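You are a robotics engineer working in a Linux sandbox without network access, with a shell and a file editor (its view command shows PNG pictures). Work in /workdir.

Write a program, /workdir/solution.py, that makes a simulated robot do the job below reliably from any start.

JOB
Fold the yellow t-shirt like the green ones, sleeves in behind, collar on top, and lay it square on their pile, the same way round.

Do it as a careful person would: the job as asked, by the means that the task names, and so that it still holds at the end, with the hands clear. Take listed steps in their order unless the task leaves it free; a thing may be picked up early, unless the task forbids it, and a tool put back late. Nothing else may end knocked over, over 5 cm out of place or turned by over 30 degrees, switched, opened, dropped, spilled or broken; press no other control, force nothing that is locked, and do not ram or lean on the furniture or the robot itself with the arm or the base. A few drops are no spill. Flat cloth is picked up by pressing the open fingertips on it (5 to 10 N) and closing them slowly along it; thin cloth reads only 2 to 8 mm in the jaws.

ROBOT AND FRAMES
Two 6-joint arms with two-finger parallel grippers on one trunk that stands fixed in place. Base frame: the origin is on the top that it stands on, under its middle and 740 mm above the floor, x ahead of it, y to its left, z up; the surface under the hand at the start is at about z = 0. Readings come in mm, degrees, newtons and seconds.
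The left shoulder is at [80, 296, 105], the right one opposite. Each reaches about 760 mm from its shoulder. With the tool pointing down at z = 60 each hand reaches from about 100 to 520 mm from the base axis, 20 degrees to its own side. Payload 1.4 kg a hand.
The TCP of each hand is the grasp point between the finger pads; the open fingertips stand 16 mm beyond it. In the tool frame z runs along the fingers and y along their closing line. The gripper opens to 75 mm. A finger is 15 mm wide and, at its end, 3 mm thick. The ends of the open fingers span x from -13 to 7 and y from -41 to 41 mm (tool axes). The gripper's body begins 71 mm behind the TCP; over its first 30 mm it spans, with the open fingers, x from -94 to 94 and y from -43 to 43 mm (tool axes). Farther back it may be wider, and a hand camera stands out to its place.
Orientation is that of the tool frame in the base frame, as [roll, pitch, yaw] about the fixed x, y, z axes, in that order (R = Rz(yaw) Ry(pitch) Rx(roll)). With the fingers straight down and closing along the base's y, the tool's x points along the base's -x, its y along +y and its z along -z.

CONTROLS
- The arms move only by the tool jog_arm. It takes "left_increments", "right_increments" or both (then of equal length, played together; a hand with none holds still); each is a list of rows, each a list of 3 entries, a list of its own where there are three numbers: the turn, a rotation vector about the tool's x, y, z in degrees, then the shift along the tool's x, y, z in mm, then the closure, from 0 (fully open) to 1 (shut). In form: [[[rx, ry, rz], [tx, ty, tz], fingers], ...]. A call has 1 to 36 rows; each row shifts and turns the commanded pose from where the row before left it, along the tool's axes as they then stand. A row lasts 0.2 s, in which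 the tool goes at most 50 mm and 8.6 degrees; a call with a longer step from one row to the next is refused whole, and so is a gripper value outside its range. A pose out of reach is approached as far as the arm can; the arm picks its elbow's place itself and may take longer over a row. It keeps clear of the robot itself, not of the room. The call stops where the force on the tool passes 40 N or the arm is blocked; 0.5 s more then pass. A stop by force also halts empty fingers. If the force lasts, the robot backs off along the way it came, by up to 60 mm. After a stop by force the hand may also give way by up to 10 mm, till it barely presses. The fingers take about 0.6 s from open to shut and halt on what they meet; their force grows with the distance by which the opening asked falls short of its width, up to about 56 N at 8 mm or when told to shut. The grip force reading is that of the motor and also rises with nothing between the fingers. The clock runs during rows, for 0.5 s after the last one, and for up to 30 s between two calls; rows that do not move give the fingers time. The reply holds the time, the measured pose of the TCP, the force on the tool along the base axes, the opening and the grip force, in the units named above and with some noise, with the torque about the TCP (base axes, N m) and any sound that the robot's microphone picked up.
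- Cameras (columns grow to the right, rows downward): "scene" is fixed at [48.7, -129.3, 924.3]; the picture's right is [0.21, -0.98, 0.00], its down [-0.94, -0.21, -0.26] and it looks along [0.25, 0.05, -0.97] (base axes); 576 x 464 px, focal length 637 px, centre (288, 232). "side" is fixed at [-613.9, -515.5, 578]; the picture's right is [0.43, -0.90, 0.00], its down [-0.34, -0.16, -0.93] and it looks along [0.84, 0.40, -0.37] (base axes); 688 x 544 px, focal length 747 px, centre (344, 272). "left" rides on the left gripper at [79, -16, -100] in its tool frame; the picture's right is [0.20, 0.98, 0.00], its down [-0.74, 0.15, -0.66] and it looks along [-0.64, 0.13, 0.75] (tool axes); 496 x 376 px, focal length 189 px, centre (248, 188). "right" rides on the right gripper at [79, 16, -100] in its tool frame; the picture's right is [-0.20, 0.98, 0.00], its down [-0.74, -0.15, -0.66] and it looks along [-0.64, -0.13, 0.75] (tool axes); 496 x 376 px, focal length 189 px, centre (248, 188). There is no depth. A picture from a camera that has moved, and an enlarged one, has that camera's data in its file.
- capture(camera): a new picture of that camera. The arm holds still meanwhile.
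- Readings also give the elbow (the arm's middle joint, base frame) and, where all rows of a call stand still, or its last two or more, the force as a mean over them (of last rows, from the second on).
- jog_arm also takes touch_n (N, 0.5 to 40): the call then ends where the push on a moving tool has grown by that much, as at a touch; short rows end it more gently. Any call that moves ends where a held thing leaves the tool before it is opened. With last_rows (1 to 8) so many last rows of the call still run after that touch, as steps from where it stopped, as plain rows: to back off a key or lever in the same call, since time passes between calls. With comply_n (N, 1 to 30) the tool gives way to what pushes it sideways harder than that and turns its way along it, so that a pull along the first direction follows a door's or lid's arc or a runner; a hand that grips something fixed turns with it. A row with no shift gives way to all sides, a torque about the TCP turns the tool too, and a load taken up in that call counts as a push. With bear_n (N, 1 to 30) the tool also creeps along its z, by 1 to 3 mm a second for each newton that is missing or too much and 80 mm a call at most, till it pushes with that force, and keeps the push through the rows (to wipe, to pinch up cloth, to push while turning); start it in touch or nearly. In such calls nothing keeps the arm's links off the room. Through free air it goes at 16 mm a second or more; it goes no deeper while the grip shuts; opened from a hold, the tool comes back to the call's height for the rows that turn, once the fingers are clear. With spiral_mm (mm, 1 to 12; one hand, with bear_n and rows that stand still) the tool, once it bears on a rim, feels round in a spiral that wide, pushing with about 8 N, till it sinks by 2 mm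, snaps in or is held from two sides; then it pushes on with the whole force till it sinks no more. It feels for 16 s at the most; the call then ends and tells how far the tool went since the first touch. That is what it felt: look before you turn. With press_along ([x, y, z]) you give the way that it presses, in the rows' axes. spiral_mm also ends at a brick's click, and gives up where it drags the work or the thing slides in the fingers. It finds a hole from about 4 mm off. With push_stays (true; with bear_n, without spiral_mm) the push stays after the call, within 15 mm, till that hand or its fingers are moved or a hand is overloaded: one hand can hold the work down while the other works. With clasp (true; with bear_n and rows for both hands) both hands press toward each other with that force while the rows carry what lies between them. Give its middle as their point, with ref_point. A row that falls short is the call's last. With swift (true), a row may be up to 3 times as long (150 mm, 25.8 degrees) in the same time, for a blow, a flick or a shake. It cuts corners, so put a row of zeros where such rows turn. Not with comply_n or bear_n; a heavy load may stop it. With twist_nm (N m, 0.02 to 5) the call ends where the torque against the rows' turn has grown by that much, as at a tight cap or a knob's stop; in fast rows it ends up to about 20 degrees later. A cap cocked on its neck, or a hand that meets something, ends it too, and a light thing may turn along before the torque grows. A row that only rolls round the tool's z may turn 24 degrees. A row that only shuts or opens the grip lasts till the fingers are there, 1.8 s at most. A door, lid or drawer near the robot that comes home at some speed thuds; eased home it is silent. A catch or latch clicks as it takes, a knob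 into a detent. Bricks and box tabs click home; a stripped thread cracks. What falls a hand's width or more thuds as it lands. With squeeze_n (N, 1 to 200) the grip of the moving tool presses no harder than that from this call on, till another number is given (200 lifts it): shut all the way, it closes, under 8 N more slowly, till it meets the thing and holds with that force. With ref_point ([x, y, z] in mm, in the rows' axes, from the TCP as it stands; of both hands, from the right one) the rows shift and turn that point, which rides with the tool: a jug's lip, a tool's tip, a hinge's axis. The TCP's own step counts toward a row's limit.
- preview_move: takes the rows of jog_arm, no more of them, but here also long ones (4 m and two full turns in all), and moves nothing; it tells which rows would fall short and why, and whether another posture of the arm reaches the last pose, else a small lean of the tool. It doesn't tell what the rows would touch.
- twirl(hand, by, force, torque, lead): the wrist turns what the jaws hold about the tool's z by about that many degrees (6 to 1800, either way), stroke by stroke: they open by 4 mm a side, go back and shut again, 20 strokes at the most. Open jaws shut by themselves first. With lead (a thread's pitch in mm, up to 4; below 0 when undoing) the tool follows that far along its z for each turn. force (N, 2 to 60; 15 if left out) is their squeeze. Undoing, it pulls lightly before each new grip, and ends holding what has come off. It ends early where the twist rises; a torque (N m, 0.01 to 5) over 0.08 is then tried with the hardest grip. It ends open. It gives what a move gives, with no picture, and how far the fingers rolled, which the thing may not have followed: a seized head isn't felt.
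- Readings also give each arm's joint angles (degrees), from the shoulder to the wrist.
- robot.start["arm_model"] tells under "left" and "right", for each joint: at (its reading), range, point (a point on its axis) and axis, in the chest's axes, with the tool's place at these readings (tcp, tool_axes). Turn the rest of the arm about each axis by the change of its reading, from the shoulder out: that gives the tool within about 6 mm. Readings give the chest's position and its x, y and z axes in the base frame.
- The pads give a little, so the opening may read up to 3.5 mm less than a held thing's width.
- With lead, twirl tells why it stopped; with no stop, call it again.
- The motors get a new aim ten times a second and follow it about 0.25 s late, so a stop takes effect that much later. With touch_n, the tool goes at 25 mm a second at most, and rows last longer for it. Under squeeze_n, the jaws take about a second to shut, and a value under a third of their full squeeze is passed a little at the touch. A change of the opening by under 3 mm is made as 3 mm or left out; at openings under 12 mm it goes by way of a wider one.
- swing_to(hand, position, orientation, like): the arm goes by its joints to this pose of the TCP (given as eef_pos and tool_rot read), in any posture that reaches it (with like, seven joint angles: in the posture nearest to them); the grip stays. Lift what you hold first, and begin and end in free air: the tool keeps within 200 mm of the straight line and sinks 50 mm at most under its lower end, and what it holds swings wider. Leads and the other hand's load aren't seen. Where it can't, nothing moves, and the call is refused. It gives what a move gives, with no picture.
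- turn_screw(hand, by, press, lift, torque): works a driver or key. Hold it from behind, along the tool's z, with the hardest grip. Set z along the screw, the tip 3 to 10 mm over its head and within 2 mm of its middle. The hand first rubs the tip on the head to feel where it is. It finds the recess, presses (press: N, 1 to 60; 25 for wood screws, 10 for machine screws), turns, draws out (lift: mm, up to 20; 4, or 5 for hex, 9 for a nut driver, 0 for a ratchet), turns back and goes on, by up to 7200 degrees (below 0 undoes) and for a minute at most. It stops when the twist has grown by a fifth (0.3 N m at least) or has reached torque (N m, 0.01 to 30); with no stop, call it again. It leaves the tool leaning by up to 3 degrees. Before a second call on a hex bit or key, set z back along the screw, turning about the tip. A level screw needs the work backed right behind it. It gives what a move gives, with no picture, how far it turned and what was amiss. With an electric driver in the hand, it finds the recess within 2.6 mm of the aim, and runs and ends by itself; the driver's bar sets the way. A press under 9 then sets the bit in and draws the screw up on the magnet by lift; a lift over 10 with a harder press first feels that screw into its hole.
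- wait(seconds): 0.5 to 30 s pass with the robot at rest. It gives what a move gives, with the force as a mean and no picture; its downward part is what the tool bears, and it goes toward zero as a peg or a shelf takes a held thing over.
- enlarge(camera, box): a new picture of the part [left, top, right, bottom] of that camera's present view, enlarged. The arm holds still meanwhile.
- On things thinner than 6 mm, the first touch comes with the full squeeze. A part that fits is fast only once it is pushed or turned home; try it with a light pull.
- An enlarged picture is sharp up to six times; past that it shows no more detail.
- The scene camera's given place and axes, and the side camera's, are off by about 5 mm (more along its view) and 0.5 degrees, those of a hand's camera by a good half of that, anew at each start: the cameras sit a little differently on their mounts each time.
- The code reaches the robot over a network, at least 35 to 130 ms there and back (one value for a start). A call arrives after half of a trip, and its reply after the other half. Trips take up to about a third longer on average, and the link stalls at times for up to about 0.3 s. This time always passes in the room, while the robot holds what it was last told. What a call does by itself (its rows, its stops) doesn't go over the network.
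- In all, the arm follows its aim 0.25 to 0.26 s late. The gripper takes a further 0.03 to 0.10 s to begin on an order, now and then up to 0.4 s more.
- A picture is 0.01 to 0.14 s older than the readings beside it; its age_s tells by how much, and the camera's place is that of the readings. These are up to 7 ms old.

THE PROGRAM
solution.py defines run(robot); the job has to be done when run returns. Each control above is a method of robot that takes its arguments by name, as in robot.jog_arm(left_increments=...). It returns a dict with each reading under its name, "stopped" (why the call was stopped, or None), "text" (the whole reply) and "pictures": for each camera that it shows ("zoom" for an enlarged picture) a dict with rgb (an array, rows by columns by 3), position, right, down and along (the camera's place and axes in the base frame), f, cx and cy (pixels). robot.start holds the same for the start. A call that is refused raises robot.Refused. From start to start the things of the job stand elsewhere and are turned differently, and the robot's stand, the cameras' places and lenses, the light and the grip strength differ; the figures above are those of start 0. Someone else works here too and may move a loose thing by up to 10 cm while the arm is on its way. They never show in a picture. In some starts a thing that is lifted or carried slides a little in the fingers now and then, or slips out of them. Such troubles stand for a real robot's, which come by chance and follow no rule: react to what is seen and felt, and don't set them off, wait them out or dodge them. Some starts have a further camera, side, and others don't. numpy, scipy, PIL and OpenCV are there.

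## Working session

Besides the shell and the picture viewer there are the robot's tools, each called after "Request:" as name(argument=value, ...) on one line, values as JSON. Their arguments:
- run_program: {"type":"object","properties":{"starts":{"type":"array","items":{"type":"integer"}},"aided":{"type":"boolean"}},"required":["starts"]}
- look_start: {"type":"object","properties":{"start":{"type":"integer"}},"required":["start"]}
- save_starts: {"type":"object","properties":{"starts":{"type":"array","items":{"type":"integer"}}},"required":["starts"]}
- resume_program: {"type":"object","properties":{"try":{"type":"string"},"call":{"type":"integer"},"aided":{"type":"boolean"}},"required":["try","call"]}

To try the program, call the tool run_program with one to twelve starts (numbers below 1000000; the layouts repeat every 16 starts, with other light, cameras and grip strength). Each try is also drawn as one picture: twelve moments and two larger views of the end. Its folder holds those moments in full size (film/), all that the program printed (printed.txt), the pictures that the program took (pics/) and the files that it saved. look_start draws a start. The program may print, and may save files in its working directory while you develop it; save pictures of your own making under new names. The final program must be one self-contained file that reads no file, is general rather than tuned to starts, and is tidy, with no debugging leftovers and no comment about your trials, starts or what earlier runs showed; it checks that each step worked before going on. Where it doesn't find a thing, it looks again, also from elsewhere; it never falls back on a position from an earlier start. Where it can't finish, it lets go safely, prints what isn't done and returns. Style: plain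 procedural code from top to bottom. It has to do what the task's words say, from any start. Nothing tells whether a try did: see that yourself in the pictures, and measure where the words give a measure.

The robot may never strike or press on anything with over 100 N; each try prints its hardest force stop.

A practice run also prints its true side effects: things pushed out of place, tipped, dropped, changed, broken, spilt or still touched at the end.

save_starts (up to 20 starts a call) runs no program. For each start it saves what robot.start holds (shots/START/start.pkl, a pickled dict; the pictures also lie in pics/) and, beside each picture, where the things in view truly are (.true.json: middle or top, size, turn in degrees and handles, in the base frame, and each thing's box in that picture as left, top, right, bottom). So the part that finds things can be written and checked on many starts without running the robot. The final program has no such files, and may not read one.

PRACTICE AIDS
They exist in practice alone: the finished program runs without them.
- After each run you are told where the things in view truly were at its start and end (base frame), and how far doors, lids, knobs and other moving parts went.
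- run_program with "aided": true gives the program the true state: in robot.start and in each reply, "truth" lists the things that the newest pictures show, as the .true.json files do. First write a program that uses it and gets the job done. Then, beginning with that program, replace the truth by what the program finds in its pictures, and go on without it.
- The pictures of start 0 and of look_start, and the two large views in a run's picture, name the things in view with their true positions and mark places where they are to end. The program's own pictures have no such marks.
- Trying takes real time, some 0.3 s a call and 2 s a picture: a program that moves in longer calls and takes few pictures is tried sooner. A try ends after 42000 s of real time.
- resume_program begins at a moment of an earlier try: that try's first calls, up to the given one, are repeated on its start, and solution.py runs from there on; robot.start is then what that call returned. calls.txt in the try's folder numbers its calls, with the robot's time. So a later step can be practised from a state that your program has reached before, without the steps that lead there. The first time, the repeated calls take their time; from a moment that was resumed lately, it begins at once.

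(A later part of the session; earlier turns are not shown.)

```bash
cd /workdir && cat parts/20_hands.py parts/30_sight.py
```

```text
# ---------------------------------------------------------------- handling cloth

ELBOW_ROOM = 36.0


def parked(hand):
    """A pose that leaves the table free for the scene camera."""
    return np.array([*{"left": (60.0, 480.0), "right": (130.0, -510.0)}[hand], 110.0, 0.0, 0.0, 0.0, opening(40)])


def ready(hand):
    """The pose by way of which a hand leaves its parking place and returns to it."""
    return changed(parked(hand), xy=foot(hand)[:2] + [190.0, -20.0 * SIDE[hand]], z=130.0)


def grip_choices(hand, xy, closing, leeway, z):
    """Poses that pinch at a point along a heading, as (cost, pose), best first."""
    ways = np.array([(closing + half + turn, tilt, lean, abs(turn), abs(lean))
                     for half in (0.0, 180.0) for turn in np.arange(-leeway, leeway + 1.0, 15.0)
                     for tilt in np.arange(-60.0, 61.0, 5.0) for lean in (0.0, -10.0, 10.0, -20.0, 20.0)])
    axes = Rot.from_euler("ZYX", np.stack([ways[:, 0] - 90.0, -ways[:, 1], ways[:, 2]], 1), degrees=True).as_matrix() @ DOWN
    poses = pose_of(hand, np.array([xy[0], xy[1], z]), axes, 0.0)
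    out = 10.0 * unit(xy - foot(hand)[:2])
    fits = np.min([slack(hand, poses + [*step, 0, 0, 0, 0]) for step in ((0, 0, 0), (*out, 30), (*-out, 30))], axis=0) >= 0
    radial = np.abs(np.sin(np.radians(poses[:, 5]))) * max(reach(hand, xy) - 380.0, 0.0)
    cost = np.abs(ways[:, 1]) + 4.0 * ways[:, 4] + 0.35 * ways[:, 3] + 0.04 * np.abs(poses[:, 5]) + 0.4 * radial
    return [(cost[i], poses[i]) for i in np.argsort(cost) if fits[i]]


def holds(hand):
    return 0.8 < last[hand + "_finger_gap"] < 25.0 and aim[hand][6] > 0.99


def route_to(hand, pose, clear):
    """Waypoints through free air to a pose."""
    route = [changed(aim[hand], z=max(aim[hand][2], clear))]
    if SIDE[hand] * (aim[hand][1] - foot(hand)[1]) > 60.0 and aim[hand][0] < 200.0:
        route.append(changed(ready(hand), spin=0.4 * pose[5], closure=pose[6]))
    return route + [changed(pose, z=max(pose[2], clear)), pose]


def give_of(hand, xy):
    """How far beyond the fingertips the soft arm has to be sent to press with about 7 N."""
    return 13.0 + 0.04 * max(reach(hand, xy) - 240.0, 0.0)


def droop_of(hand, xy):
    """How much lower than they read the fingertips of a far stretched arm may stand."""
    return 0.12 * max(reach(hand, xy) - 430.0, 0.0)


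def closing_line(hand, pose, way):
    """The level direction in which the fingers close, the one of its two senses that lies nearer to way."""
    line = unit(axes_of(hand, pose)[0, :2, 1])
    return line if line @ way > 0 else -line


def pinch(robot, grips, inward, wanted=None, gap=36.0, clear=75.0, press=True):
    """Presses the open fingertips on the cloth and closes them. grips: hand -> pose; inward: hand -> way into the cloth.

    With wanted (hand -> depth) a hand takes an edge: its camera sets one finger about so far inside that edge,
    and the hand moves as it closes, so that this finger stands still.
    Returns the holds: for each hand its pose and how far inside the edge it has closed."""
    lines = {h: closing_line(h, g, inward[h]) for h, g in grips.items()}
    slides = {h: (0.5 * gap if wanted else 8.0) * line for h, line in lines.items()}
    shorts = {h: (0.9 if wanted else 0.0) * droop_of(h, g) * toward(facing(h, g)) for h, g in grips.items()}
    starts = {h: within_reach(h, changed(g, g[:2] - slides[h] + shorts[h], closure=opening(gap)))[0] for h, g in grips.items()}
    hovers = {h: changed(s, z=s[2] + 20.0 + droop_of(h, s)) for h, s in starts.items()}
    routes = {h: route_to(h, hover, starts[h][2] + clear) for h, hover in hovers.items()}
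    longest = max(len(r) for r in routes.values())
    if not move(robot, {h: r[:1] * (longest - len(r)) + r for h, r in routes.items()}, speed=300.0):
        return {}
    show("  hover", grips)  # DEV
    lows = {h: changed(s, s[:2] - 0.5 * np.clip(measured(h)[:2] - s[:2], -12.0, 12.0),
                       s[2] + (7.0 - 0.8 * give_of(h, s) + 0.5 * droop_of(h, s) if press else 0.0)) for h, s in starts.items()}
    play(robot, {h: np.array([0.5 * (hovers[h] + low), low, low]) for h, low in lows.items()})
    wanted, astray = wanted or dict.fromkeys(grips, 0.0), list(grips) if wanted else []
    depths = dict(wanted)
    for moves_left in (2, 1, 0):
        paths = {}
        for hand in astray:
            lowest = measured(hand)[:3] - 10.0 * abs(axes_of(hand, measured(hand))[0, 2, 0]) * UP
            inside = edge_under(robot.capture(camera=hand)["pictures"][hand], lowest, lines[hand])
            depths[hand] = wanted[hand] if inside is None else inside + 0.5 * gap
            log("  edge", hand, inside, measured(hand)[:3].round())  # DEV
            step = np.clip(wanted[hand] - depths[hand], -25.0, 25.0)
            low = within_reach(hand, changed(lows[hand], lows[hand][:2] + step * lines[hand]))[0]
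            if abs(step) > 7.0 and moves_left and np.linalg.norm(low[:2]) > 138.0:
                top = max(hovers[hand][2], measured(hand)[2] + 18.0 + droop_of(hand, low))
                lifted, over, lows[hand] = changed(lows[hand], z=top), changed(low, z=top), low
                paths[hand] = np.array([lifted, lifted, lifted, over, over, 0.5 * (over + low), low, low])
        astray = list(paths)
        if paths:
            play(robot, paths)
    held, paths = {}, {}
    for hand, grip in grips.items():
        at, slide = measured(hand), slides[hand]
        deeper = max(aim[hand][2] - at[2] + give_of(hand, at), 3.0) if press else 0.0
        back = unit(foot(hand)[:2] - at[:2])
        pressed = changed(aim[hand], aim[hand][:2] + 0.7 * deeper * back, aim[hand][2] - deeper)
        shut = changed(pressed, pressed[:2] + slide + 0.6 * droop_of(hand, at) * back, pressed[2] - 2.0, closure=1.0)
        paths[hand] = np.vstack([0.5 * (aim[hand] + pressed), np.linspace(pressed, shut, 6), shut])
        held[hand] = (changed(grip, at[:2] + slide, at[2], closure=1.0),
                      wanted[hand] + np.clip(depths[hand] - wanted[hand], -10.0, 10.0))
    for _ in range(3):
        if play(robot, paths):
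            break
        paths = {h: np.vstack([np.linspace(aim[h], path[-1], 7)[1:], path[-1]]) for h, path in paths.items()}
    show("  pinch", grips)  # DEV
    return held


def take_hold(robot, grips, inward, depths=None, gap=36.0, least=0.0, aside=0.0):
    """Pinches; a hand that holds nothing, or less than least, tries again farther in and aside. Returns the holds, or None."""
    if grips is None:
        log("NO GRIP")  # DEV
        return None
    held = pinch(robot, grips, inward, depths, gap)
    again = {h: changed(g, g[:2] + 6.0 * inward[h] + aside) for h, g in grips.items() if not holds(h) or last[h + "_finger_gap"] < least}
    if again:
        move(robot, {h: [changed(aim[h], closure=opening(30.0)), changed(aim[h], z=grips[h][2] + 50.0, closure=opening(30.0))] for h in again})
        held.update(pinch(robot, again, inward, depths and {h: depths[h] + 6.0 for h in again}, gap + 6.0, 50.0))
    if all(holds(hand) for hand in grips):
        return held
    let_go(robot)
    return None


def carry(robot, routes, speed, rest=0):
    """Moves hands that hold cloth. If one loses it or is stopped on the way, both set it down and the answer is False."""
    arrived = move(robot, routes, speed, rest) or all(np.linalg.norm(aim[h][:3] - route[-1][:3]) < 45.0 for h, route in routes.items())
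    if arrived and all(holds(hand) for hand in routes):
        return True
    let_go(robot)
    return False


def set_down(robot, routes, speed):
    """Carries cloth along routes; their last step makes up for how far the soft arms have trailed until then."""
    if not carry(robot, {h: route[:-1] for h, route in routes.items()}, speed):
        return False
    lags = {h: np.clip(aim[h][:2] - measured(h)[:2], -12.0, 12.0) for h in routes}
    return carry(robot, {h: [changed(route[-1], route[-1][:2] + lags[h])] for h, route in routes.items()}, 0.7 * speed)


def held_at(hand, xy, z):
    """The pose of a hand that holds cloth at a point, as upright as it can."""
    return changed(aim[hand], xy, z, tilt=min(aim[hand][3], 20.0), lean=0.0)


def is_parked(hand):
    return np.linalg.norm(aim[hand][:3] - parked(hand)[:3]) < 1.0


def park(robot, leads):
    """Sends hands to their parking places by way of leads (hand -> waypoints); one by one if they are stopped."""
    routes = {h: lead + [ready(h), parked(h)] for h, lead in leads.items() if not is_parked(h)}
    if not routes or move(robot, routes, speed=300.0):
        return
    for hand in 2 * list(routes):
        clear = changed(aim[hand], aim[hand][:2] + 0.25 * (ready(hand)[:2] - aim[hand][:2]), max(aim[hand][2], 100.0) + 20.0)
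        if is_parked(hand) or move(robot, {hand: [clear, ready(hand), parked(hand)]}):
            continue
        axes = axes_of(hand, ready(hand))[0]
        try:
            last.update(robot.swing_to(hand=hand, position=(ready(hand)[:3] - axes @ FINGERTIPS).tolist(),
                                       orientation=Rot.from_matrix(axes).as_euler("xyz", degrees=True).tolist()))
            aim[hand] = changed(ready(hand), closure=aim[hand][6])
        except robot.Refused:
            continue


def let_go(robot, away=None, gap=24.0, hands=tuple(SIDE), stay=False):
    """Lowers what the hands hold, opens them, strokes the cloth out along away (hand -> step) and parks them.

    A hand that lies on its side rises as it opens, so that its lower finger doesn't press on what is under it."""
    shut = [hand for hand in hands if aim[hand][6] > 0.9]
    high = [hand for hand in shut if holds(hand) and aim[hand][2] > 90.0]
    if high:
        move(robot, {h: [changed(aim[h], z=70.0)] for h in high})
    if shut:
        rises = {h: 1.8 + gap * max(abs(axes_of(h, aim[h])[0, 2, 1]) - 0.5, 0.0) for h in shut}
        play(robot, {h: np.array([changed(aim[h], z=aim[h][2] + k * rises[h], closure=opening(gap)) for k in (0.5, 0.9, 1.0)]) for h in shut})
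    leads = {h: 2 * [changed(aim[h], z=max(aim[h][2], 110.0))] for h in hands}
    for hand in shut:
        off = aim[hand][:2] + (away[hand] if away else 0.0)
        leads[hand] = [changed(aim[hand], off, aim[hand][2] + (25.0 if aim[hand][3] < 60.0 else 6.0), closure=opening(gap)),
                       changed(aim[hand], off + 30.0 * unit(ready(hand)[:2] - off), aim[hand][2] + 80.0, closure=opening(gap))]
    if stay:
        move(robot, leads, speed=300.0)
    else:
        park(robot, leads)


def carried(hand, grip, xy, z, upright=1.0, turn=0.0):
    """The pose of a hand that has carried its hold elsewhere, turned it, and come so much of the way upright."""
    spin = grip[5] + wrap(facing(hand, xy) - facing(hand, grip)) - turn
    return changed(grip, xy, z, (1.0 - upright) * grip[3], (1.0 - upright) * grip[4], spin, 1.0)


def grips_for(wishes, z=0.0):
    """The best poses to pinch with, or None. wishes: hand -> (point, closing heading, leeway)."""
    choices = {}
    for hand, (xy, closing, leeway) in wishes.items():
        choices[hand] = grip_choices(hand, np.asarray(xy, float), closing, leeway, z)[:100]
        if not choices[hand]:
            return None
    if len(choices) == 1:
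        return {hand: found[0][1] for hand, found in choices.items()}
    pairs = sorted(((a + b, left, right) for a, left in choices["left"] for b, right in choices["right"]), key=lambda p: p[0])
    clear = arms_apart(np.array([p[1] for p in pairs]), np.array([p[2] for p in pairs])) >= ELBOW_ROOM
    return dict(zip(SIDE, pairs[np.argmax(clear)][1:])) if clear.any() else None


def leaned_apart(routes, gap=ELBOW_ROOM):
    """Routes of both hands, with the hands leaned and spun as little as it takes to keep the arms a gap apart."""
    leans, spins = np.array([(lean, spin) for lean in np.arange(0.0, 41.0, 5.0) for spin in (0.0, -15.0, 15.0)]).T
    i, j = np.indices((len(leans), len(leans))).reshape(2, -1)
    cost = leans[i] ** 2 + leans[j] ** 2 + 2.0 * (spins[i] ** 2 + spins[j] ** 2)
    result = {hand: [] for hand in SIDE}
    for poses in zip(routes["left"], routes["right"]):
        hinge = np.array([*left_of(unit(poses[0][:2] - poses[1][:2])), 0.0])
        tried = []
        for hand, pose in zip(SIDE, poses):
            turns = Rot.from_rotvec(np.outer(leans, SIDE[hand] * hinge), degrees=True) * Rot.from_rotvec(np.outer(spins, UP), degrees=True)
            tried.append(within_reach(hand, pose_of(hand, pose[:3], turns.as_matrix() @ axes_of(hand, pose)[0], pose[6])))
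        fits = np.minimum(slack("left", tried[0]), 0.0)[i] + np.minimum(slack("right", tried[1]), 0.0)[j]
        best = np.argmax(300.0 * (np.minimum(arms_apart(tried[0][i], tried[1][j]), gap) + 3.0 * fits) - cost)
        result["left"].append(tried[0][i[best]])
        result["right"].append(tried[1][j[best]])
    return result


def tipped(hand, pose, way, degrees):
    """The pose with the hand's body leaned toward a level direction."""
    turn = Rot.from_rotvec(degrees * np.array([*left_of(unit(way)), 0.0]), degrees=True)
    return pose_of(hand, pose[:3], turn.as_matrix() @ axes_of(hand, pose)[0], pose[6])


def arc(hand, hold, step, end, rise, tip, turn=0.0):
    """Waypoints that carry a held edge over by a step and turn it; the hand ends higher by end and leaned that way by tip."""
    lift = 0.5 * give_of(hand, hold)
    route = [changed(hold, z=hold[2] + lift)]
    for s in np.linspace(0.0, 1.0, 7)[1:]:
        xy = hold[:2] + (0.5 - 0.5 * np.cos(np.pi * s)) * step
        z = hold[2] + lift + (end - lift) * s + rise * np.linalg.norm(step) * np.sin(np.pi * s)
        route.append(tipped(hand, carried(hand, hold, xy, z, s, s * turn), step, tip * s))
    return route


# ---------------------------------------------------------------- seeing
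# Pictures are redrawn as seen from straight above, on one grid over the table.

CELL = 2.0
GRID = np.stack(np.meshgrid(np.arange(-160.0, 800.0, CELL), np.arange(-760.0, 620.0, CELL), indexing="ij"), -1)


def cells_of(places):
    """The rows and the columns of the grid at which places (n, 2) lie."""
    return tuple(np.clip(np.rint(np.nan_to_num((places - GRID[0, 0]) / CELL)), 0, np.array(GRID.shape[:2]) - 1).astype(int).T)


def project(picture, points):
    """Pixel (column, row) and depth of points (..., 3)."""
    d = np.asarray(points, float) - picture["position"]
    depth = d @ np.asarray(picture["along"], float)
    scale = picture["f"] / np.maximum(depth, 1.0)
    return np.stack([picture["cx"] + scale * (d @ np.asarray(picture["right"], float)),
                     picture["cy"] + scale * (d @ np.asarray(picture["down"], float))], -1), depth


def sample(picture, xy, z):
    """The picture's colours at places (rows, columns, 2) of a level plane, and which of them it shows."""
    pixels, depth = project(picture, np.concatenate([xy, np.full(xy.shape[:2] + (1,), float(z))], -1))
    rgb = np.asarray(picture["rgb"], np.float32)
    shown = (depth > 20.0) & (pixels > 1.0).all(-1) & (pixels < np.array(rgb.shape[1::-1]) - 1.0).all(-1)
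    pixels = np.clip(pixels - 0.5, -5.0, 5000.0).astype(np.float32)
    return cv2.remap(cv2.GaussianBlur(rgb, (0, 0), 0.8), pixels[..., 0], pixels[..., 1], cv2.INTER_LINEAR), shown


def tints(colours):
    """How yellow and how green colours are, whatever their brightness."""
    r, g, b = np.moveaxis(np.log(colours + 4.0), -1, 0)
    return (g - b) - 0.6 * (r - g), g - r


def largest_patch(mask, least=1.0):
    """The largest patch of a mask, with those that have at least this share of its size."""
    labels, count = ndimage.label(ndimage.binary_opening(mask, iterations=1))
    if not count:
        return np.zeros_like(mask)
    sizes = np.bincount(labels.ravel())[1:]
    return ndimage.binary_fill_holes(np.isin(labels, 1 + np.flatnonzero(sizes >= least * sizes.max())))


def yellow_mask(colours, shown, least):
    """Where the yellow cloth is, told from the bare table round it."""
    yellow, green = tints(colours)
    lit = shown & (colours.max(-1) > 0.3 * np.percentile(colours.max(-1)[shown], 80))
    warm = lit & (green < -0.03)
    if warm.sum() < 200:
        return np.zeros_like(shown)
    table, cloth = np.percentile(yellow[warm], [20.0, 99.0])
    if cloth - table < 0.2:
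        return np.zeros_like(shown)
    for _ in range(3):
        mask = largest_patch(shown & (green < 0.0) & (colours.max(-1) > 25.0) & (yellow > 0.5 * (table + cloth)), least)
        rim = ndimage.binary_dilation(mask, iterations=12) & ~ndimage.binary_dilation(mask, iterations=3) & warm
        if mask.sum() < 50 or rim.sum() < 50:
            break
        table, cloth = np.median(yellow[rim]), np.median(yellow[mask])
    return mask


def outline_of(mask):
    contour = max(cv2.findContours(mask.astype(np.uint8), cv2.RETR_EXTERNAL, cv2.CHAIN_APPROX_NONE)[0], key=len)[:, 0]
    return GRID[contour[:, 1], contour[:, 0]]


def on_table(xy):
    normal, wall = room["wall"]
    return (xy @ normal[:2] < wall - 3.0) & (xy @ normal[:2] > -240.0)


def with_hidden_corners(mask, shown):
    """The mask with the corners that the picture's border cuts off: their two edges are carried on until they meet."""
    outline, whole = outline_of(mask), mask.astype(np.uint8)
    cut = ndimage.binary_dilation(~shown, iterations=3)[cells_of(outline)]
    for first in np.flatnonzero(cut & ~np.roll(cut, 1)):
        count = np.argmin(np.roll(cut, -first))
        a, p, q, b = np.roll(outline, -first, axis=0)[np.array([-40, 0, count, count + 40]) % len(outline)]
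        lengths = np.linalg.lstsq(np.stack([unit(p - a), unit(b - q)], 1), q - p, rcond=None)[0]
        if count > 5 and (0.0 < lengths).all() and (lengths < 170.0).all():
            cv2.fillConvexPoly(whole, np.transpose(cells_of(np.array([p, p + lengths[0] * unit(p - a), q]))[::-1]).astype(np.int32), 1)
    return ndimage.binary_fill_holes(whole)


def shirt_in(picture, z=4.0, least=1.0):
    """The places that the yellow shirt and its print cover, its outline, and where the bare table shows; or None."""
    colours, in_view = sample(picture, GRID, z)
    shown = in_view & on_table(GRID)
    mask = yellow_mask(colours, shown, least) if shown.any() else shown
    if mask.sum() * CELL ** 2 < 4000.0:
        return None
    sealed = ndimage.binary_fill_holes(mask | ndimage.binary_closing(mask, iterations=6))
    printed = ndimage.binary_opening(sealed & (colours[..., 2] > colours[..., 0] + 3.0) & (colours[..., 2] > colours[..., 1]))
    mask = with_hidden_corners(ndimage.binary_fill_holes(mask | printed), in_view)
    warmth, light = np.log((colours[..., 0] + 4.0) / (colours[..., 2] + 4.0)), colours.max(-1)
    bare = shown & ~mask & (warmth > np.median(warmth[shown & ~mask]) - 0.16) & (light > 0.42 * np.median(light[shown]))
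    return {"mask": mask, "points": GRID[mask], "outline": outline_of(mask), "area": mask.sum() * CELL ** 2, "print": GRID[printed],
            "bare": bare, "picture": picture}


def edges_along(points, origin, axis, stations):
    """The cloth's right and left edges (offsets to the left of an axis) at stations along that axis."""
    along, across = (points - origin) @ axis, (points - origin) @ left_of(axis)
    slices = [across[np.abs(along - v) <= 2.5] for v in stations]
    return np.array([(s.min(), s.max()) if len(s) else (np.nan, np.nan) for s in slices])


def stitched(shirt, middle, inward, offsets, edge):
    """Whether a line of stitches runs just inside an edge; edge is how far inward it lies at offsets from its middle."""
    along, steps = np.arange(offsets[0], offsets[-1]), np.arange(-45.0, 70.0)
    colours, _ = sample(shirt["picture"], middle - along[:, None, None] * left_of(inward) + steps[:, None] * inward, 6.0)
    line = ndimage.gaussian_filter(np.log(colours[..., :2].sum(-1) + 8.0), (4.0, 1.2), order=(0, 2))
    near = np.abs(steps - np.interp(along, offsets, edge)[:, None] - 16.0) < 8.0
    return np.percentile((line * near).max(1), 15.0) > 0.012


def reach_past(shirt, places, out):
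    """How far the cloth reaches past places, along out; nan where something hides its edge."""
    past = np.array([edges_along(shirt["points"], place, -left_of(out), [0.0])[0, 1] for place in places])
    return np.where(shirt["bare"][cells_of(places + np.outer(past + 9.0, out))], past, np.nan)


def body_frame(shirt, axis):
    """The middle of the hem, the direction to the collar, the width and the length of a shirt that lies flat."""
    points = shirt["points"]
    hem = points.mean(0)
    for _ in range(3):
        hem = hem + axis * np.percentile((points - hem) @ axis, 1.0)
        stations = np.arange(35.0, 230.0, 8.0)
        edges = edges_along(points, hem, axis, stations)
        seen = np.isfinite(edges[:, 0])
        slope, offset = np.polyfit(stations[seen], edges[seen].mean(1), 1)
        hem, axis = hem + offset * left_of(axis), unit(axis + slope * left_of(axis))
    ends = edges_along(points, hem, -left_of(axis), np.arange(-60.0, 61.0, 10.0))
    start = np.nanmedian(ends[:, 0])
    return {"hem": hem + start * axis, "axis": axis, "width": np.nanmedian(edges[:, 1] - edges[:, 0]) + CELL,
            "length": np.nanpercentile(ends[:, 1], 75) - start + CELL}


def box_of(shirt, axis):
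    """The rectangle that a folded shirt fills, with how fully it does and how far anything sticks out of it."""
    origin = shirt["points"].mean(0)
    best = None
    for turn in np.arange(-24.0, 25.0, 1.0):
        way = toward(heading(axis) + turn)
        frame = np.array([way, left_of(way)])
        local = (shirt["points"] - origin) @ frame.T
        low, high = np.percentile(local, [1.5, 98.5], axis=0)
        size = (high - low) / 0.97
        if best is None or size.prod() < best["size"].prod():
            best = {"middle": origin + 0.5 * (low + high) @ frame, "axis": way, "size": size, "fill": shirt["area"] / size.prod(),
                    "out": (np.abs(local - 0.5 * (low + high)) - 0.5 * size).max()}
    return best


def edge_under(picture, tips, inward):
    """How far inside the cloth's edge the point between the fingertips stands, along inward; None if no edge shows."""
    steps = np.arange(-62.0, 62.5, 1.0)
    near = left_of(inward) * np.sign(left_of(inward) @ (np.asarray(picture["position"], float)[:2] - tips[:2]))
    colours, _ = sample(picture, tips[:2] + steps[None, :, None] * inward + np.arange(6.0, 15.0, 2.0)[:, None, None] * near, tips[2] + 2.0)
    yellow = np.median(tints(colours)[0], axis=0)
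    yellow = np.clip(yellow, *np.percentile(yellow, [20.0, 80.0]))
    rise = np.convolve(yellow, np.repeat([1.0, -1.0], 12) / 12.0, "valid")
    return -(steps[np.argmax(rise)] + 11.5) if rise.max() > 0.1 else None


def plate_seen(picture, hand):
    """Where the inner end of an arm's base plate seems to be, and where it is; None if it is out of view."""
    x, y = np.meshgrid(np.arange(-25.0, 145.5, 0.5), np.arange(145.0, 265.5, 0.5), indexing="ij")
    plate = (np.abs(x - foot(hand)[0]) < 35.0) & (y > 200.0)
    colours, shown = sample(picture, np.stack([x, SIDE[hand] * y], -1)[50:-50, 50:-50], 2.0)
    if shown.mean() < 0.3:
        return None
    dark, bright = np.percentile(colours.sum(-1)[shown], [3.0, 80.0])
    vote = shown * np.clip(4.0 * (0.5 * (dark + bright) - colours.sum(-1)) / (bright - dark + 1.0), -1.0, 1.0)
    fit = cv2.matchTemplate(2.0 * plate.astype(np.float32) - 1.0, vote.astype(np.float32), cv2.TM_CCORR) / np.abs(vote).sum()
    if fit.max() < 0.8:
        return None
    shift = 25.0 - 0.5 * np.array(np.unravel_index(np.argmax(fit), fit.shape))
    place = np.array([foot(hand)[0], 200.0 * SIDE[hand], 2.0])
    return place + [shift[0], SIDE[hand] * shift[1], 0.0], place


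def remounted(picture, error):
    """The picture with its camera shifted (mm) and turned (degrees) by error."""
    turn = Rot.from_rotvec(error[3:], degrees=True)
    axes = {k: turn.apply(np.array(picture[k], float)) for k in ("right", "down", "along")}
    return {**picture, **axes, "position": np.asarray(picture["position"], float) + error[:3]}


def scene_error(picture):
    """How the scene camera sits on its mount, judged by the robot's own base plates."""
    marks = [mark for mark in (plate_seen(picture, hand) for hand in SIDE) if mark]

    def misfit(error):
        pixels = [project(remounted(picture, error), true)[0] - project(picture, seen)[0] for seen, true in marks]
        return np.concatenate(pixels + [error / [5.0, 5.0, 8.0, 0.5, 0.5, 0.5]])

    return optimize.least_squares(misfit, np.zeros(6)).x
```

```bash
cd /workdir && cat parts/40_pile.py parts/50_spread.py
```

```text
# ---------------------------------------------------------------- the pile
# A folded shirt is known by its middle and the direction to its collar.

PILE_TOP = 40.0
FOLDED = np.array([228.0, 186.0])
PILE_CORNER = np.array([112.0, 88.0])
HALF_TOP = np.array([[-110.0, 0.0], [-109.0, 76.0], [-99.0, 86.0], [88.0, 89.0], [98.0, 63.0], [110.0, 50.0], [100.0, 24.0], [98.0, 0.0]])


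def frame_of(axis):
    return np.array([axis, left_of(axis)])


def rays_to_plane(picture, pixels, z):
    """Where pixels (n, 2) lie on a level plane."""
    slopes = (pixels - [picture["cx"], picture["cy"]]) / picture["f"]
    rays = slopes @ np.array([picture["right"], picture["down"]], float) + picture["along"]
    position = np.asarray(picture["position"], float)
    return position[:2] + rays[:, :2] * ((z - position[2]) / np.minimum(rays[:, 2:], -1e-3))


def green_mask(colours, shown):
    """Where the green cloth is, and where there is light enough to tell."""
    light = colours.sum(-1)
    r, g, b = np.moveaxis(np.log(colours + 4.0), -1, 0)
    lit = shown & (light > 0.3 * np.percentile(light[shown], 70))
    return (g - r > max(np.percentile((g - r)[lit], 20.0) + 0.14, 0.04)) & (g - b > 0.04), lit


def green_top(picture):
    """The upper face of the pile: places that it covers, places of its print, and pixels of its free edge."""
    colours, shown = sample(picture, GRID, PILE_TOP)
    if (shown & on_table(GRID)).sum() < 5000:
        return None
    greenish, lit = green_mask(colours, shown & on_table(GRID))
    green, light = largest_patch(lit & greenish), colours.sum(-1)
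    if green.sum() * CELL ** 2 < 5000.0:
        return None
    blue = lit & (colours[..., 2] > 1.16 * colours[..., 1]) & ndimage.binary_dilation(green, iterations=8)
    top = largest_patch(green & (light > 0.72 * np.median(light[green])) | ndimage.binary_dilation(blue, iterations=2))
    hidden = ~shown | ndimage.binary_opening(~lit & ~greenish, iterations=3)
    free = top & ~ndimage.binary_erosion(top) & ~ndimage.binary_dilation(hidden, iterations=4)
    if blue.sum() < 30 or free.sum() < 60:
        return None
    return GRID[top], GRID[blue], project(picture, np.column_stack([GRID[free], np.full(free.sum(), PILE_TOP)]))[0][::2]


def pile_corner(picture, tips, axis):
    """Where the right corner of the pile's crease lies, as the fingertips will find it; None if it doesn't show."""
    steps = np.arange(-140.0, 140.0, CELL)
    colours, shown = sample(picture, tips[:2] + steps[:, None, None] * axis + steps[None, :, None] * left_of(axis), PILE_TOP - 4.0)
    greenish, lit = green_mask(colours, shown)
    green = largest_patch(greenish & lit)
    columns = np.flatnonzero(green.any(0))
    if len(columns) < 25:
        return None
    return tips[:2] + np.median(steps[np.argmax(green[:, columns[10:40]], axis=0)]) * axis + steps[columns[0]] * left_of(axis)


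def off_outline(points, middle, axis):
    """How far points lie from the outline of a folded shirt."""
    local = np.stack([(points - middle) @ axis, np.abs((points - middle) @ left_of(axis))], 1)
    return segment_distance(local[:, None], HALF_TOP[:-1], HALF_TOP[1:]).min(1)


def drooped(picture, tips, droop):
    """A hand's picture, with the hand turned about its fingertips (degrees about x and y) and raised (mm) by droop."""
    turn, lever = np.array([droop[0], droop[1], 0.0]), np.asarray(picture["position"], float) - tips
    return remounted(picture, np.concatenate([Rot.from_rotvec(turn, degrees=True).apply(lever) - lever + droop[2] * UP, turn]))


def pile_in(picture, tips, known=None):
    """The pile in a hand's picture, as the fingertips will find it, with the hand's droop; None if it doesn't show.

    known is where its middle has been found from close by."""
    top = green_top(picture)
    if top is None:
        return None
    covered, printed, edge = top

    def misfit(x):
        off = off_outline(rays_to_plane(drooped(picture, tips, x[3:]), edge, PILE_TOP), x[:2], toward(x[2]))
        return np.concatenate([off / 4.0, x[3:] / [3.0, 3.0, 10.0], np.tile((x[:2] - known) / 4.0, 20) if known is not None else []])

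    middle = covered.mean(0)
    to_collar = middle - printed.mean(0)
    fits = [optimize.least_squares(misfit, [*middle, heading(to_collar) + turn, 0.0, 0.0, 0.0], loss="soft_l1", f_scale=0.7, max_nfev=25)
            for turn in (-40.0, 0.0, 40.0)]
    x = min(fits, key=lambda fit: fit.cost).x
    fit = np.percentile(misfit(x)[:len(edge)], 80)
    sure = np.linalg.norm(to_collar - 43.0 * toward(x[2])) < 15.0 and fit < 1.5 and np.abs(x[3:5]).max() < 10.0
    log("PILE", last.get("time"), x.round(1), (4.0 * fit).round(1), sure)  # DEV
    return {"middle": x[:2] if sure else middle, "axis": toward(x[2]), "droop": x[3:], "sure": sure}


# ---------------------------------------------------------------- spreading the shirt out
# The shirt is laid face down between the robot and the wall, with its hem toward the wall.

OUT = room["wall"][0][:2]
ALONG = -left_of(OUT)
MIDDLE, HEM, HEM_SPAN = 213.0, 430.0, 282.0
CHEST = np.array([260.0, 0.0])
PATIENCE = 1200.0


def spot(along, out):
    return along * ALONG + out * OUT


def scene_picture(robot):
    reply = robot.capture(camera="scene")
    told(reply)  # DEV
    return remounted(reply["pictures"]["scene"], room["scene error"])


def look(robot):
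    """The yellow shirt as it lies; if the scene camera misses it, the right hand's camera looks round."""
    shirt = shirt_in(scene_picture(robot))
    if shirt is None:
        let_go(robot)
        shirt = shirt_in(scene_picture(robot))
    for along in (MIDDLE, MIDDLE + 250.0, MIDDLE - 200.0):
        if shirt is None:
            shirt = shirt_in(look_from(robot, view_of(spot(along, 200.0))))
    if shirt is None:
        raise Unfinished("the yellow t-shirt can't be seen")
    return shirt


def face_up(shirt):
    return len(shirt["print"]) * CELL ** 2 > 300.0


def end_of(shirt, way):
    """The shirt's farthest end in a direction."""
    return shirt["points"][np.argmax(shirt["points"] @ way)]


def far_end(shirt, hold):
    """Of the ends that lie far from where the shirt was drawn to, the one most to the left."""
    distances = np.linalg.norm(shirt["outline"] - hold, axis=1)
    ends = shirt["outline"][(distances == ndimage.maximum_filter1d(distances, 21, mode="wrap")) & (distances > 0.78 * distances.max())]
    return ends[np.argmax(ends @ left_of(shirt["points"].mean(0) - hold))]


def by_hands(a, b):
    """Two places, each with the hand that is to take it."""
    return dict(zip(SIDE, sorted((a, b), key=lambda place: -place[1])))


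def open_hem(shirt):
    """The hem's corners (hand -> corner) and the way from them to the collar, if the hem lies open; else None."""
    found, offsets = [], np.arange(-110.0, 111.0, 10.0)
    for turn in np.arange(-180.0, 180.0, 15.0):
        a, b = (end_of(shirt, toward(heading(OUT) + turn + k)) for k in (39.0, -39.0))
        if not 255.0 < np.linalg.norm(b - a) < 345.0:
            continue
        middle, axis = 0.5 * (a + b), -left_of(unit(b - a))
        edge = edges_along(shirt["points"], middle, -left_of(axis), offsets)[:, 0]
        askew = np.abs(edges_along(shirt["points"], middle, axis, [50.0, 90.0, 130.0]) - [-153.0, 153.0])
        square = abs(turn) < 50.0 and (askew < 45.0).all() and shirt["area"] > 85000.0
        if not (np.abs(edge) < 35.0).all() or face_up(shirt) and (np.abs(frame_of(axis) @ (shirt["print"].mean(0) - middle) - CHEST) > 75.0).any():
            continue
        sewn = np.abs(edge).mean() < 18.0 and stitched(shirt, middle, axis, offsets, edge)
        if square or sewn:
            cost = np.abs(edge).mean() + 0.1 * min(abs(turn), 90.0) + (0.5 * askew.mean() if square else 130.0 - 0.25 * np.linalg.norm(b - a))
            found.append((cost - 45.0 * sewn, by_hands(a, b), axis))
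    return min(found, key=lambda f: f[0])[1:] if found else None


def lies_flat(shirt):
    """The body's frame if the shirt lies spread out and face down where it can be folded, else None."""
    if shirt["area"] < 127000.0 or face_up(shirt):
        return None
    body = body_frame(shirt, -OUT)
    widths = np.diff(edges_along(shirt["points"], body["hem"], body["axis"], np.arange(40.0, 230.0, 20.0)))
    log("  flat", round(shirt["area"] / 1e3), round(body["width"]), round(body["length"]), np.abs(widths - body["width"]).max().round(), (body["hem"] @ np.array([ALONG, OUT]).T).round(), round(heading(-body["axis"])))  # DEV
    in_place = abs(body["hem"] @ ALONG - MIDDLE) < 30.0 and abs(body["hem"] @ OUT - HEM) < 28.0 and -body["axis"] @ OUT > 0.985
    whole = 308.0 < body["width"] < 340.0 and 405.0 < body["length"] < 450.0 and (np.abs(widths - body["width"]) < 24.0).all()
    return body if in_place and whole else None


def take_ends(robot, shirt, ends):
    """Pinches the shirt just inside ends of it (hand -> end). False if a hand gets no hold.

    A hand that has caught several layers takes only the upper one instead, farther in."""
    inward = {h: unit(shirt["points"][np.linalg.norm(shirt["points"] - end, axis=1) < 60.0].mean(0) - end) for h, end in ends.items()}
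    grips = grips_for({h: (end + 22.0 * inward[h], heading(inward[h]), 90.0) for h, end in ends.items()})
    if take_hold(robot, grips, inward) is None:
        return False
    thick = {h: changed(g, g[:2] + 18.0 * inward[h]) for h, g in grips.items() if last[h + "_finger_gap"] > 3.3}
    if thick:
        log("  THICK", list(thick))  # DEV
        let_go(robot, gap=36.0, hands=list(thick), stay=True)
    return not thick or take_hold(robot, thick, inward, gap=28.0) is not None


def take_loose_end(robot, shirt):
    """Pinches the loose end that lies over a heap at its deepest notch: lightly, and deeper if the hand stays empty.

    One finger is set well past the end, so that it gathers the end instead of sliding over it."""
    sides = spatial.ConvexHull(shirt["outline"]).equations
    depths = -(shirt["outline"] @ sides[:, :2].T + sides[:, 2])
    notch = np.argmax(depths.min(1))
    inward = -sides[np.argmin(depths[notch]), :2]
    line = -left_of(toward(facing("right", shirt["outline"][notch])))
    for depth, past, z in ((15.0, 13.0, 25.0), (15.0, 13.0, 19.0), (12.0, 18.0, 13.0), (12.0, 13.0, 6.0)):
        xy = shirt["outline"][notch] + depth * inward + np.copysign(past, line @ inward) * line
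        grips = grips_for({"right": (xy, heading(line), 45.0)}, z)
        if grips and pinch(robot, grips, {"right": inward}, gap=62.0, clear=50.0, press=False) and holds("right"):
            if move(robot, {"right": [changed(aim["right"], z=90.0)]}) and holds("right"):
                return True
        let_go(robot, gap=40.0, hands=["right"], stay=True)
    return False


def draw_out(robot):
    """Hangs the shirt from the right hand and lays it down long, so that its far end lies before the left hand."""
    ways = [(aim["right"][:2], max(aim["right"][2], 120.0)), (spot(235.0, 174.0), 420.0), (spot(172.0, 253.0), 510.0),
            (spot(95.0, 360.0), 490.0), (spot(371.0, -21.0), 25.0)]
    return carry(robot, {"right": [held_at("right", xy, z) for xy, z in ways]}, 260.0)


def lay_by_diagonal(robot, shirt, way):
    """Draws a crumpled shirt out by one end after another, each time by the one that hung lowest, until it lies
    at its full length. Then it is hung between these two ends and laid down. It is first taken at its end toward way."""
    ends = [end_of(shirt, toward(heading(way) + turn)) for turn in (0.0, -60.0, 60.0, -120.0, 180.0)]
    for draws_left in (2, 1, 0):
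        if not holds("right"):
            if not any(take_ends(robot, shirt, {"right": end}) for end in ends) or not draw_out(robot):
                return
            shirt = look(robot)
        lengths = np.linalg.norm(shirt["outline"] - aim["right"][:2], axis=1)
        ends = [shirt["outline"][np.argmax(lengths)]]
        log("  drawn", last["time"], round(lengths.max()))  # DEV
        if lengths.max() > 412.0 or not draws_left:
            return lay_by_ends(robot, shirt, {"left": ends[0]})
        let_go(robot, hands=["right"], stay=True)


def span():
    return np.linalg.norm(measured("left")[:2] - measured("right")[:2])


def abreast(width, *places):
    """Routes that keep the hands side by side, a width apart, through places (way out from the robot, height)."""
    return leaned_apart({h: [held_at(h, spot(MIDDLE - 0.5 * s * width, out), z) for out, z in places] for h, s in SIDE.items()})


def swung_round(routes):
    """The routes with a way into them on which the hands swing round each other instead of closing in."""
    now, then = (np.array([poses[hand][:3] for hand in SIDE]) for poses in (aim, {h: route[0] for h, route in routes.items()}))
    lines = [(ends[0] - ends[1])[:2] for ends in (now, then)]
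    lead = {hand: [] for hand in SIDE}
    for s in (0.2, 0.45, 0.7):
        middle = (1.0 - s) * now.mean(0) + s * then.mean(0)
        half = 0.5 * np.linalg.norm(lines, axis=1) @ [1.0 - s, s] * toward(heading(lines[0]) + s * wrap(heading(lines[1]) - heading(lines[0])))
        for hand, side in SIDE.items():
            lead[hand].append(held_at(hand, middle[:2] + side * half, middle[2]))
    return {hand: poses + routes[hand] for hand, poses in leaned_apart(lead).items()}


def lay_by_ends(robot, shirt, ends):
    """Takes ends of the shirt (hand -> end), hangs it taut between the hands and lays it down toward the robot."""
    if not take_ends(robot, shirt, ends):
        return
    width = np.clip(span() - 20.0, 220.0, 410.0)
    if not carry(robot, swung_round(abreast(width, (275.0, 300.0), (400.0, 380.0), (420.0, 360.0))), 240.0, rest=2):
        return
    lag = width - span()
    while width < 400.0 and width - span() < lag + 16.0:
        width += 20.0
        if not carry(robot, abreast(width, (420.0, 360.0)), 120.0):
            return
        log("  widen", round(width), round(span()))  # DEV
    width = min(width, span() + lag)
    routes = abreast(width, (395.0, 340.0))
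    if carry(robot, {h: routes[h] + end for h, end in abreast(width - 20.0, (115.0, 22.0)).items()}, 260.0):
        let_go(robot)


def lay_by_hem(robot, corners, axis):
    """Hangs the shirt from its hem's corners (hand -> corner) and lays it down away from the robot."""
    inward = {h: unit(unit(corners[OTHER[h]] - corners[h]) + axis) for h in SIDE}
    held = take_hold(robot, grips_for({h: (corners[h] + 22.0 * inward[h], heading(axis), 90.0) for h in SIDE}), inward)
    if held is None:
        return
    if not carry(robot, swung_round(abreast(HEM_SPAN, (250.0, 400.0), (75.0, 480.0))), 260.0, rest=2):
        return
    routes = abreast(HEM_SPAN, (HEM - 420.0, 450.0), (HEM - 36.0, 48.0), (HEM - 16.0, 12.0))
    for hand, route in routes.items():
        hold = held[hand][0]
        for pose in route[1:]:
            pose[2] += hold[2] + max(droop_of(hand, pose) - droop_of(hand, hold), 0.0)
    if carry(robot, routes, 260.0):
        let_go(robot, {hand: 8.0 * OUT - 12.0 * side * ALONG for hand, side in SIDE.items()})


def turn_over(robot, shirt):
    """Turns a spread shirt over like a page: it is hung by its left side and laid down toward the right."""
    body = body_frame(shirt, -OUT)
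    station, offset = on_sleeve(shirt, body, -1.0)
    if not take_ends(robot, shirt, {"left": end_of(shirt, OUT - ALONG), "right": places_on(body, station, -offset)}):
        return
    length = span() - 10.0
    ways = ((70.0, 200.0), (45.0, 440.0), (60.0, 380.0), (MIDDLE + 130.0, 30.0))
    routes = {"left": [held_at("left", spot(along, HEM - 25.0), z) for along, z in ways],
              "right": [held_at("right", spot(along + 15.0, HEM - 25.0 - length), z + 25.0 * (z > 100.0)) for along, z in ways]}
    if carry(robot, leaned_apart(routes), 260.0):
        let_go(robot)


def next_ends(shirt, lay):
    """The two ends by which a shirt that lies partly open is to be hung after a lay of some kind.

    The sleeves are sought, since the hem falls open below them."""
    left, right = (end_of(shirt, -side * ALONG - 0.4 * OUT) for side in SIDE.values())
    if lay in ("hem", "turn"):
        return {"left": left, "right": right}
    apex = end_of(shirt, OUT)
    near, far = sorted((left, right), key=lambda end: np.linalg.norm(end - apex))
    return by_hands(apex, near if lay != "diagonal" and np.linalg.norm(near - apex) > 245.0 else far)


def spread_out(robot):
    """Brings the shirt to lie flat and face down. Returns how it is seen and its body's frame."""
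    lays = ["none"]
    while last["time"] < PATIENCE:
        shirt = look(robot)
        body = lies_flat(shirt)
        log("LOOK", last["time"], "area", round(shirt["area"] / 1e3), "print", len(shirt["print"]), lays)  # DEV
        if body:
            return shirt, body
        stuck = lays.count("hem") - lays.count("turn") > 3
        hem = None if holds("right") or stuck or lays[-2:] == ["hem", "hem"] else open_hem(shirt)
        if lays[-1] == "hem" and face_up(shirt) and shirt["area"] > 100000.0:
            lays.append("turn")
            turn_over(robot, shirt)
        elif hem:
            lays.append("hem")
            lay_by_hem(robot, *hem)
        elif len(lays) > 1 and not stuck and lays.count("ends") < (5 if shirt["area"] > 90000.0 else 2) and shirt["area"] > 60000.0:
            lay_by_ends(robot, shirt, next_ends(shirt, lays[-1]))
            lays.append("ends")
        elif shirt["area"] < 34000.0 and len(lays) < 3 and not face_up(shirt) and not holds("right") and take_loose_end(robot, shirt):
            lays.append("diagonal")
            if draw_out(robot):
                shirt = look(robot)
                lay_by_ends(robot, shirt, {"left": far_end(shirt, aim["right"][:2])})
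        else:
            lay_by_diagonal(robot, shirt, OUT if lays[-1] == "diagonal" else -OUT if lays[-1] == "hem" else ALONG)
            lays = ["none", "drawn", "diagonal"]
        let_go(robot)
    raise Unfinished("the t-shirt would not spread out flat")
```

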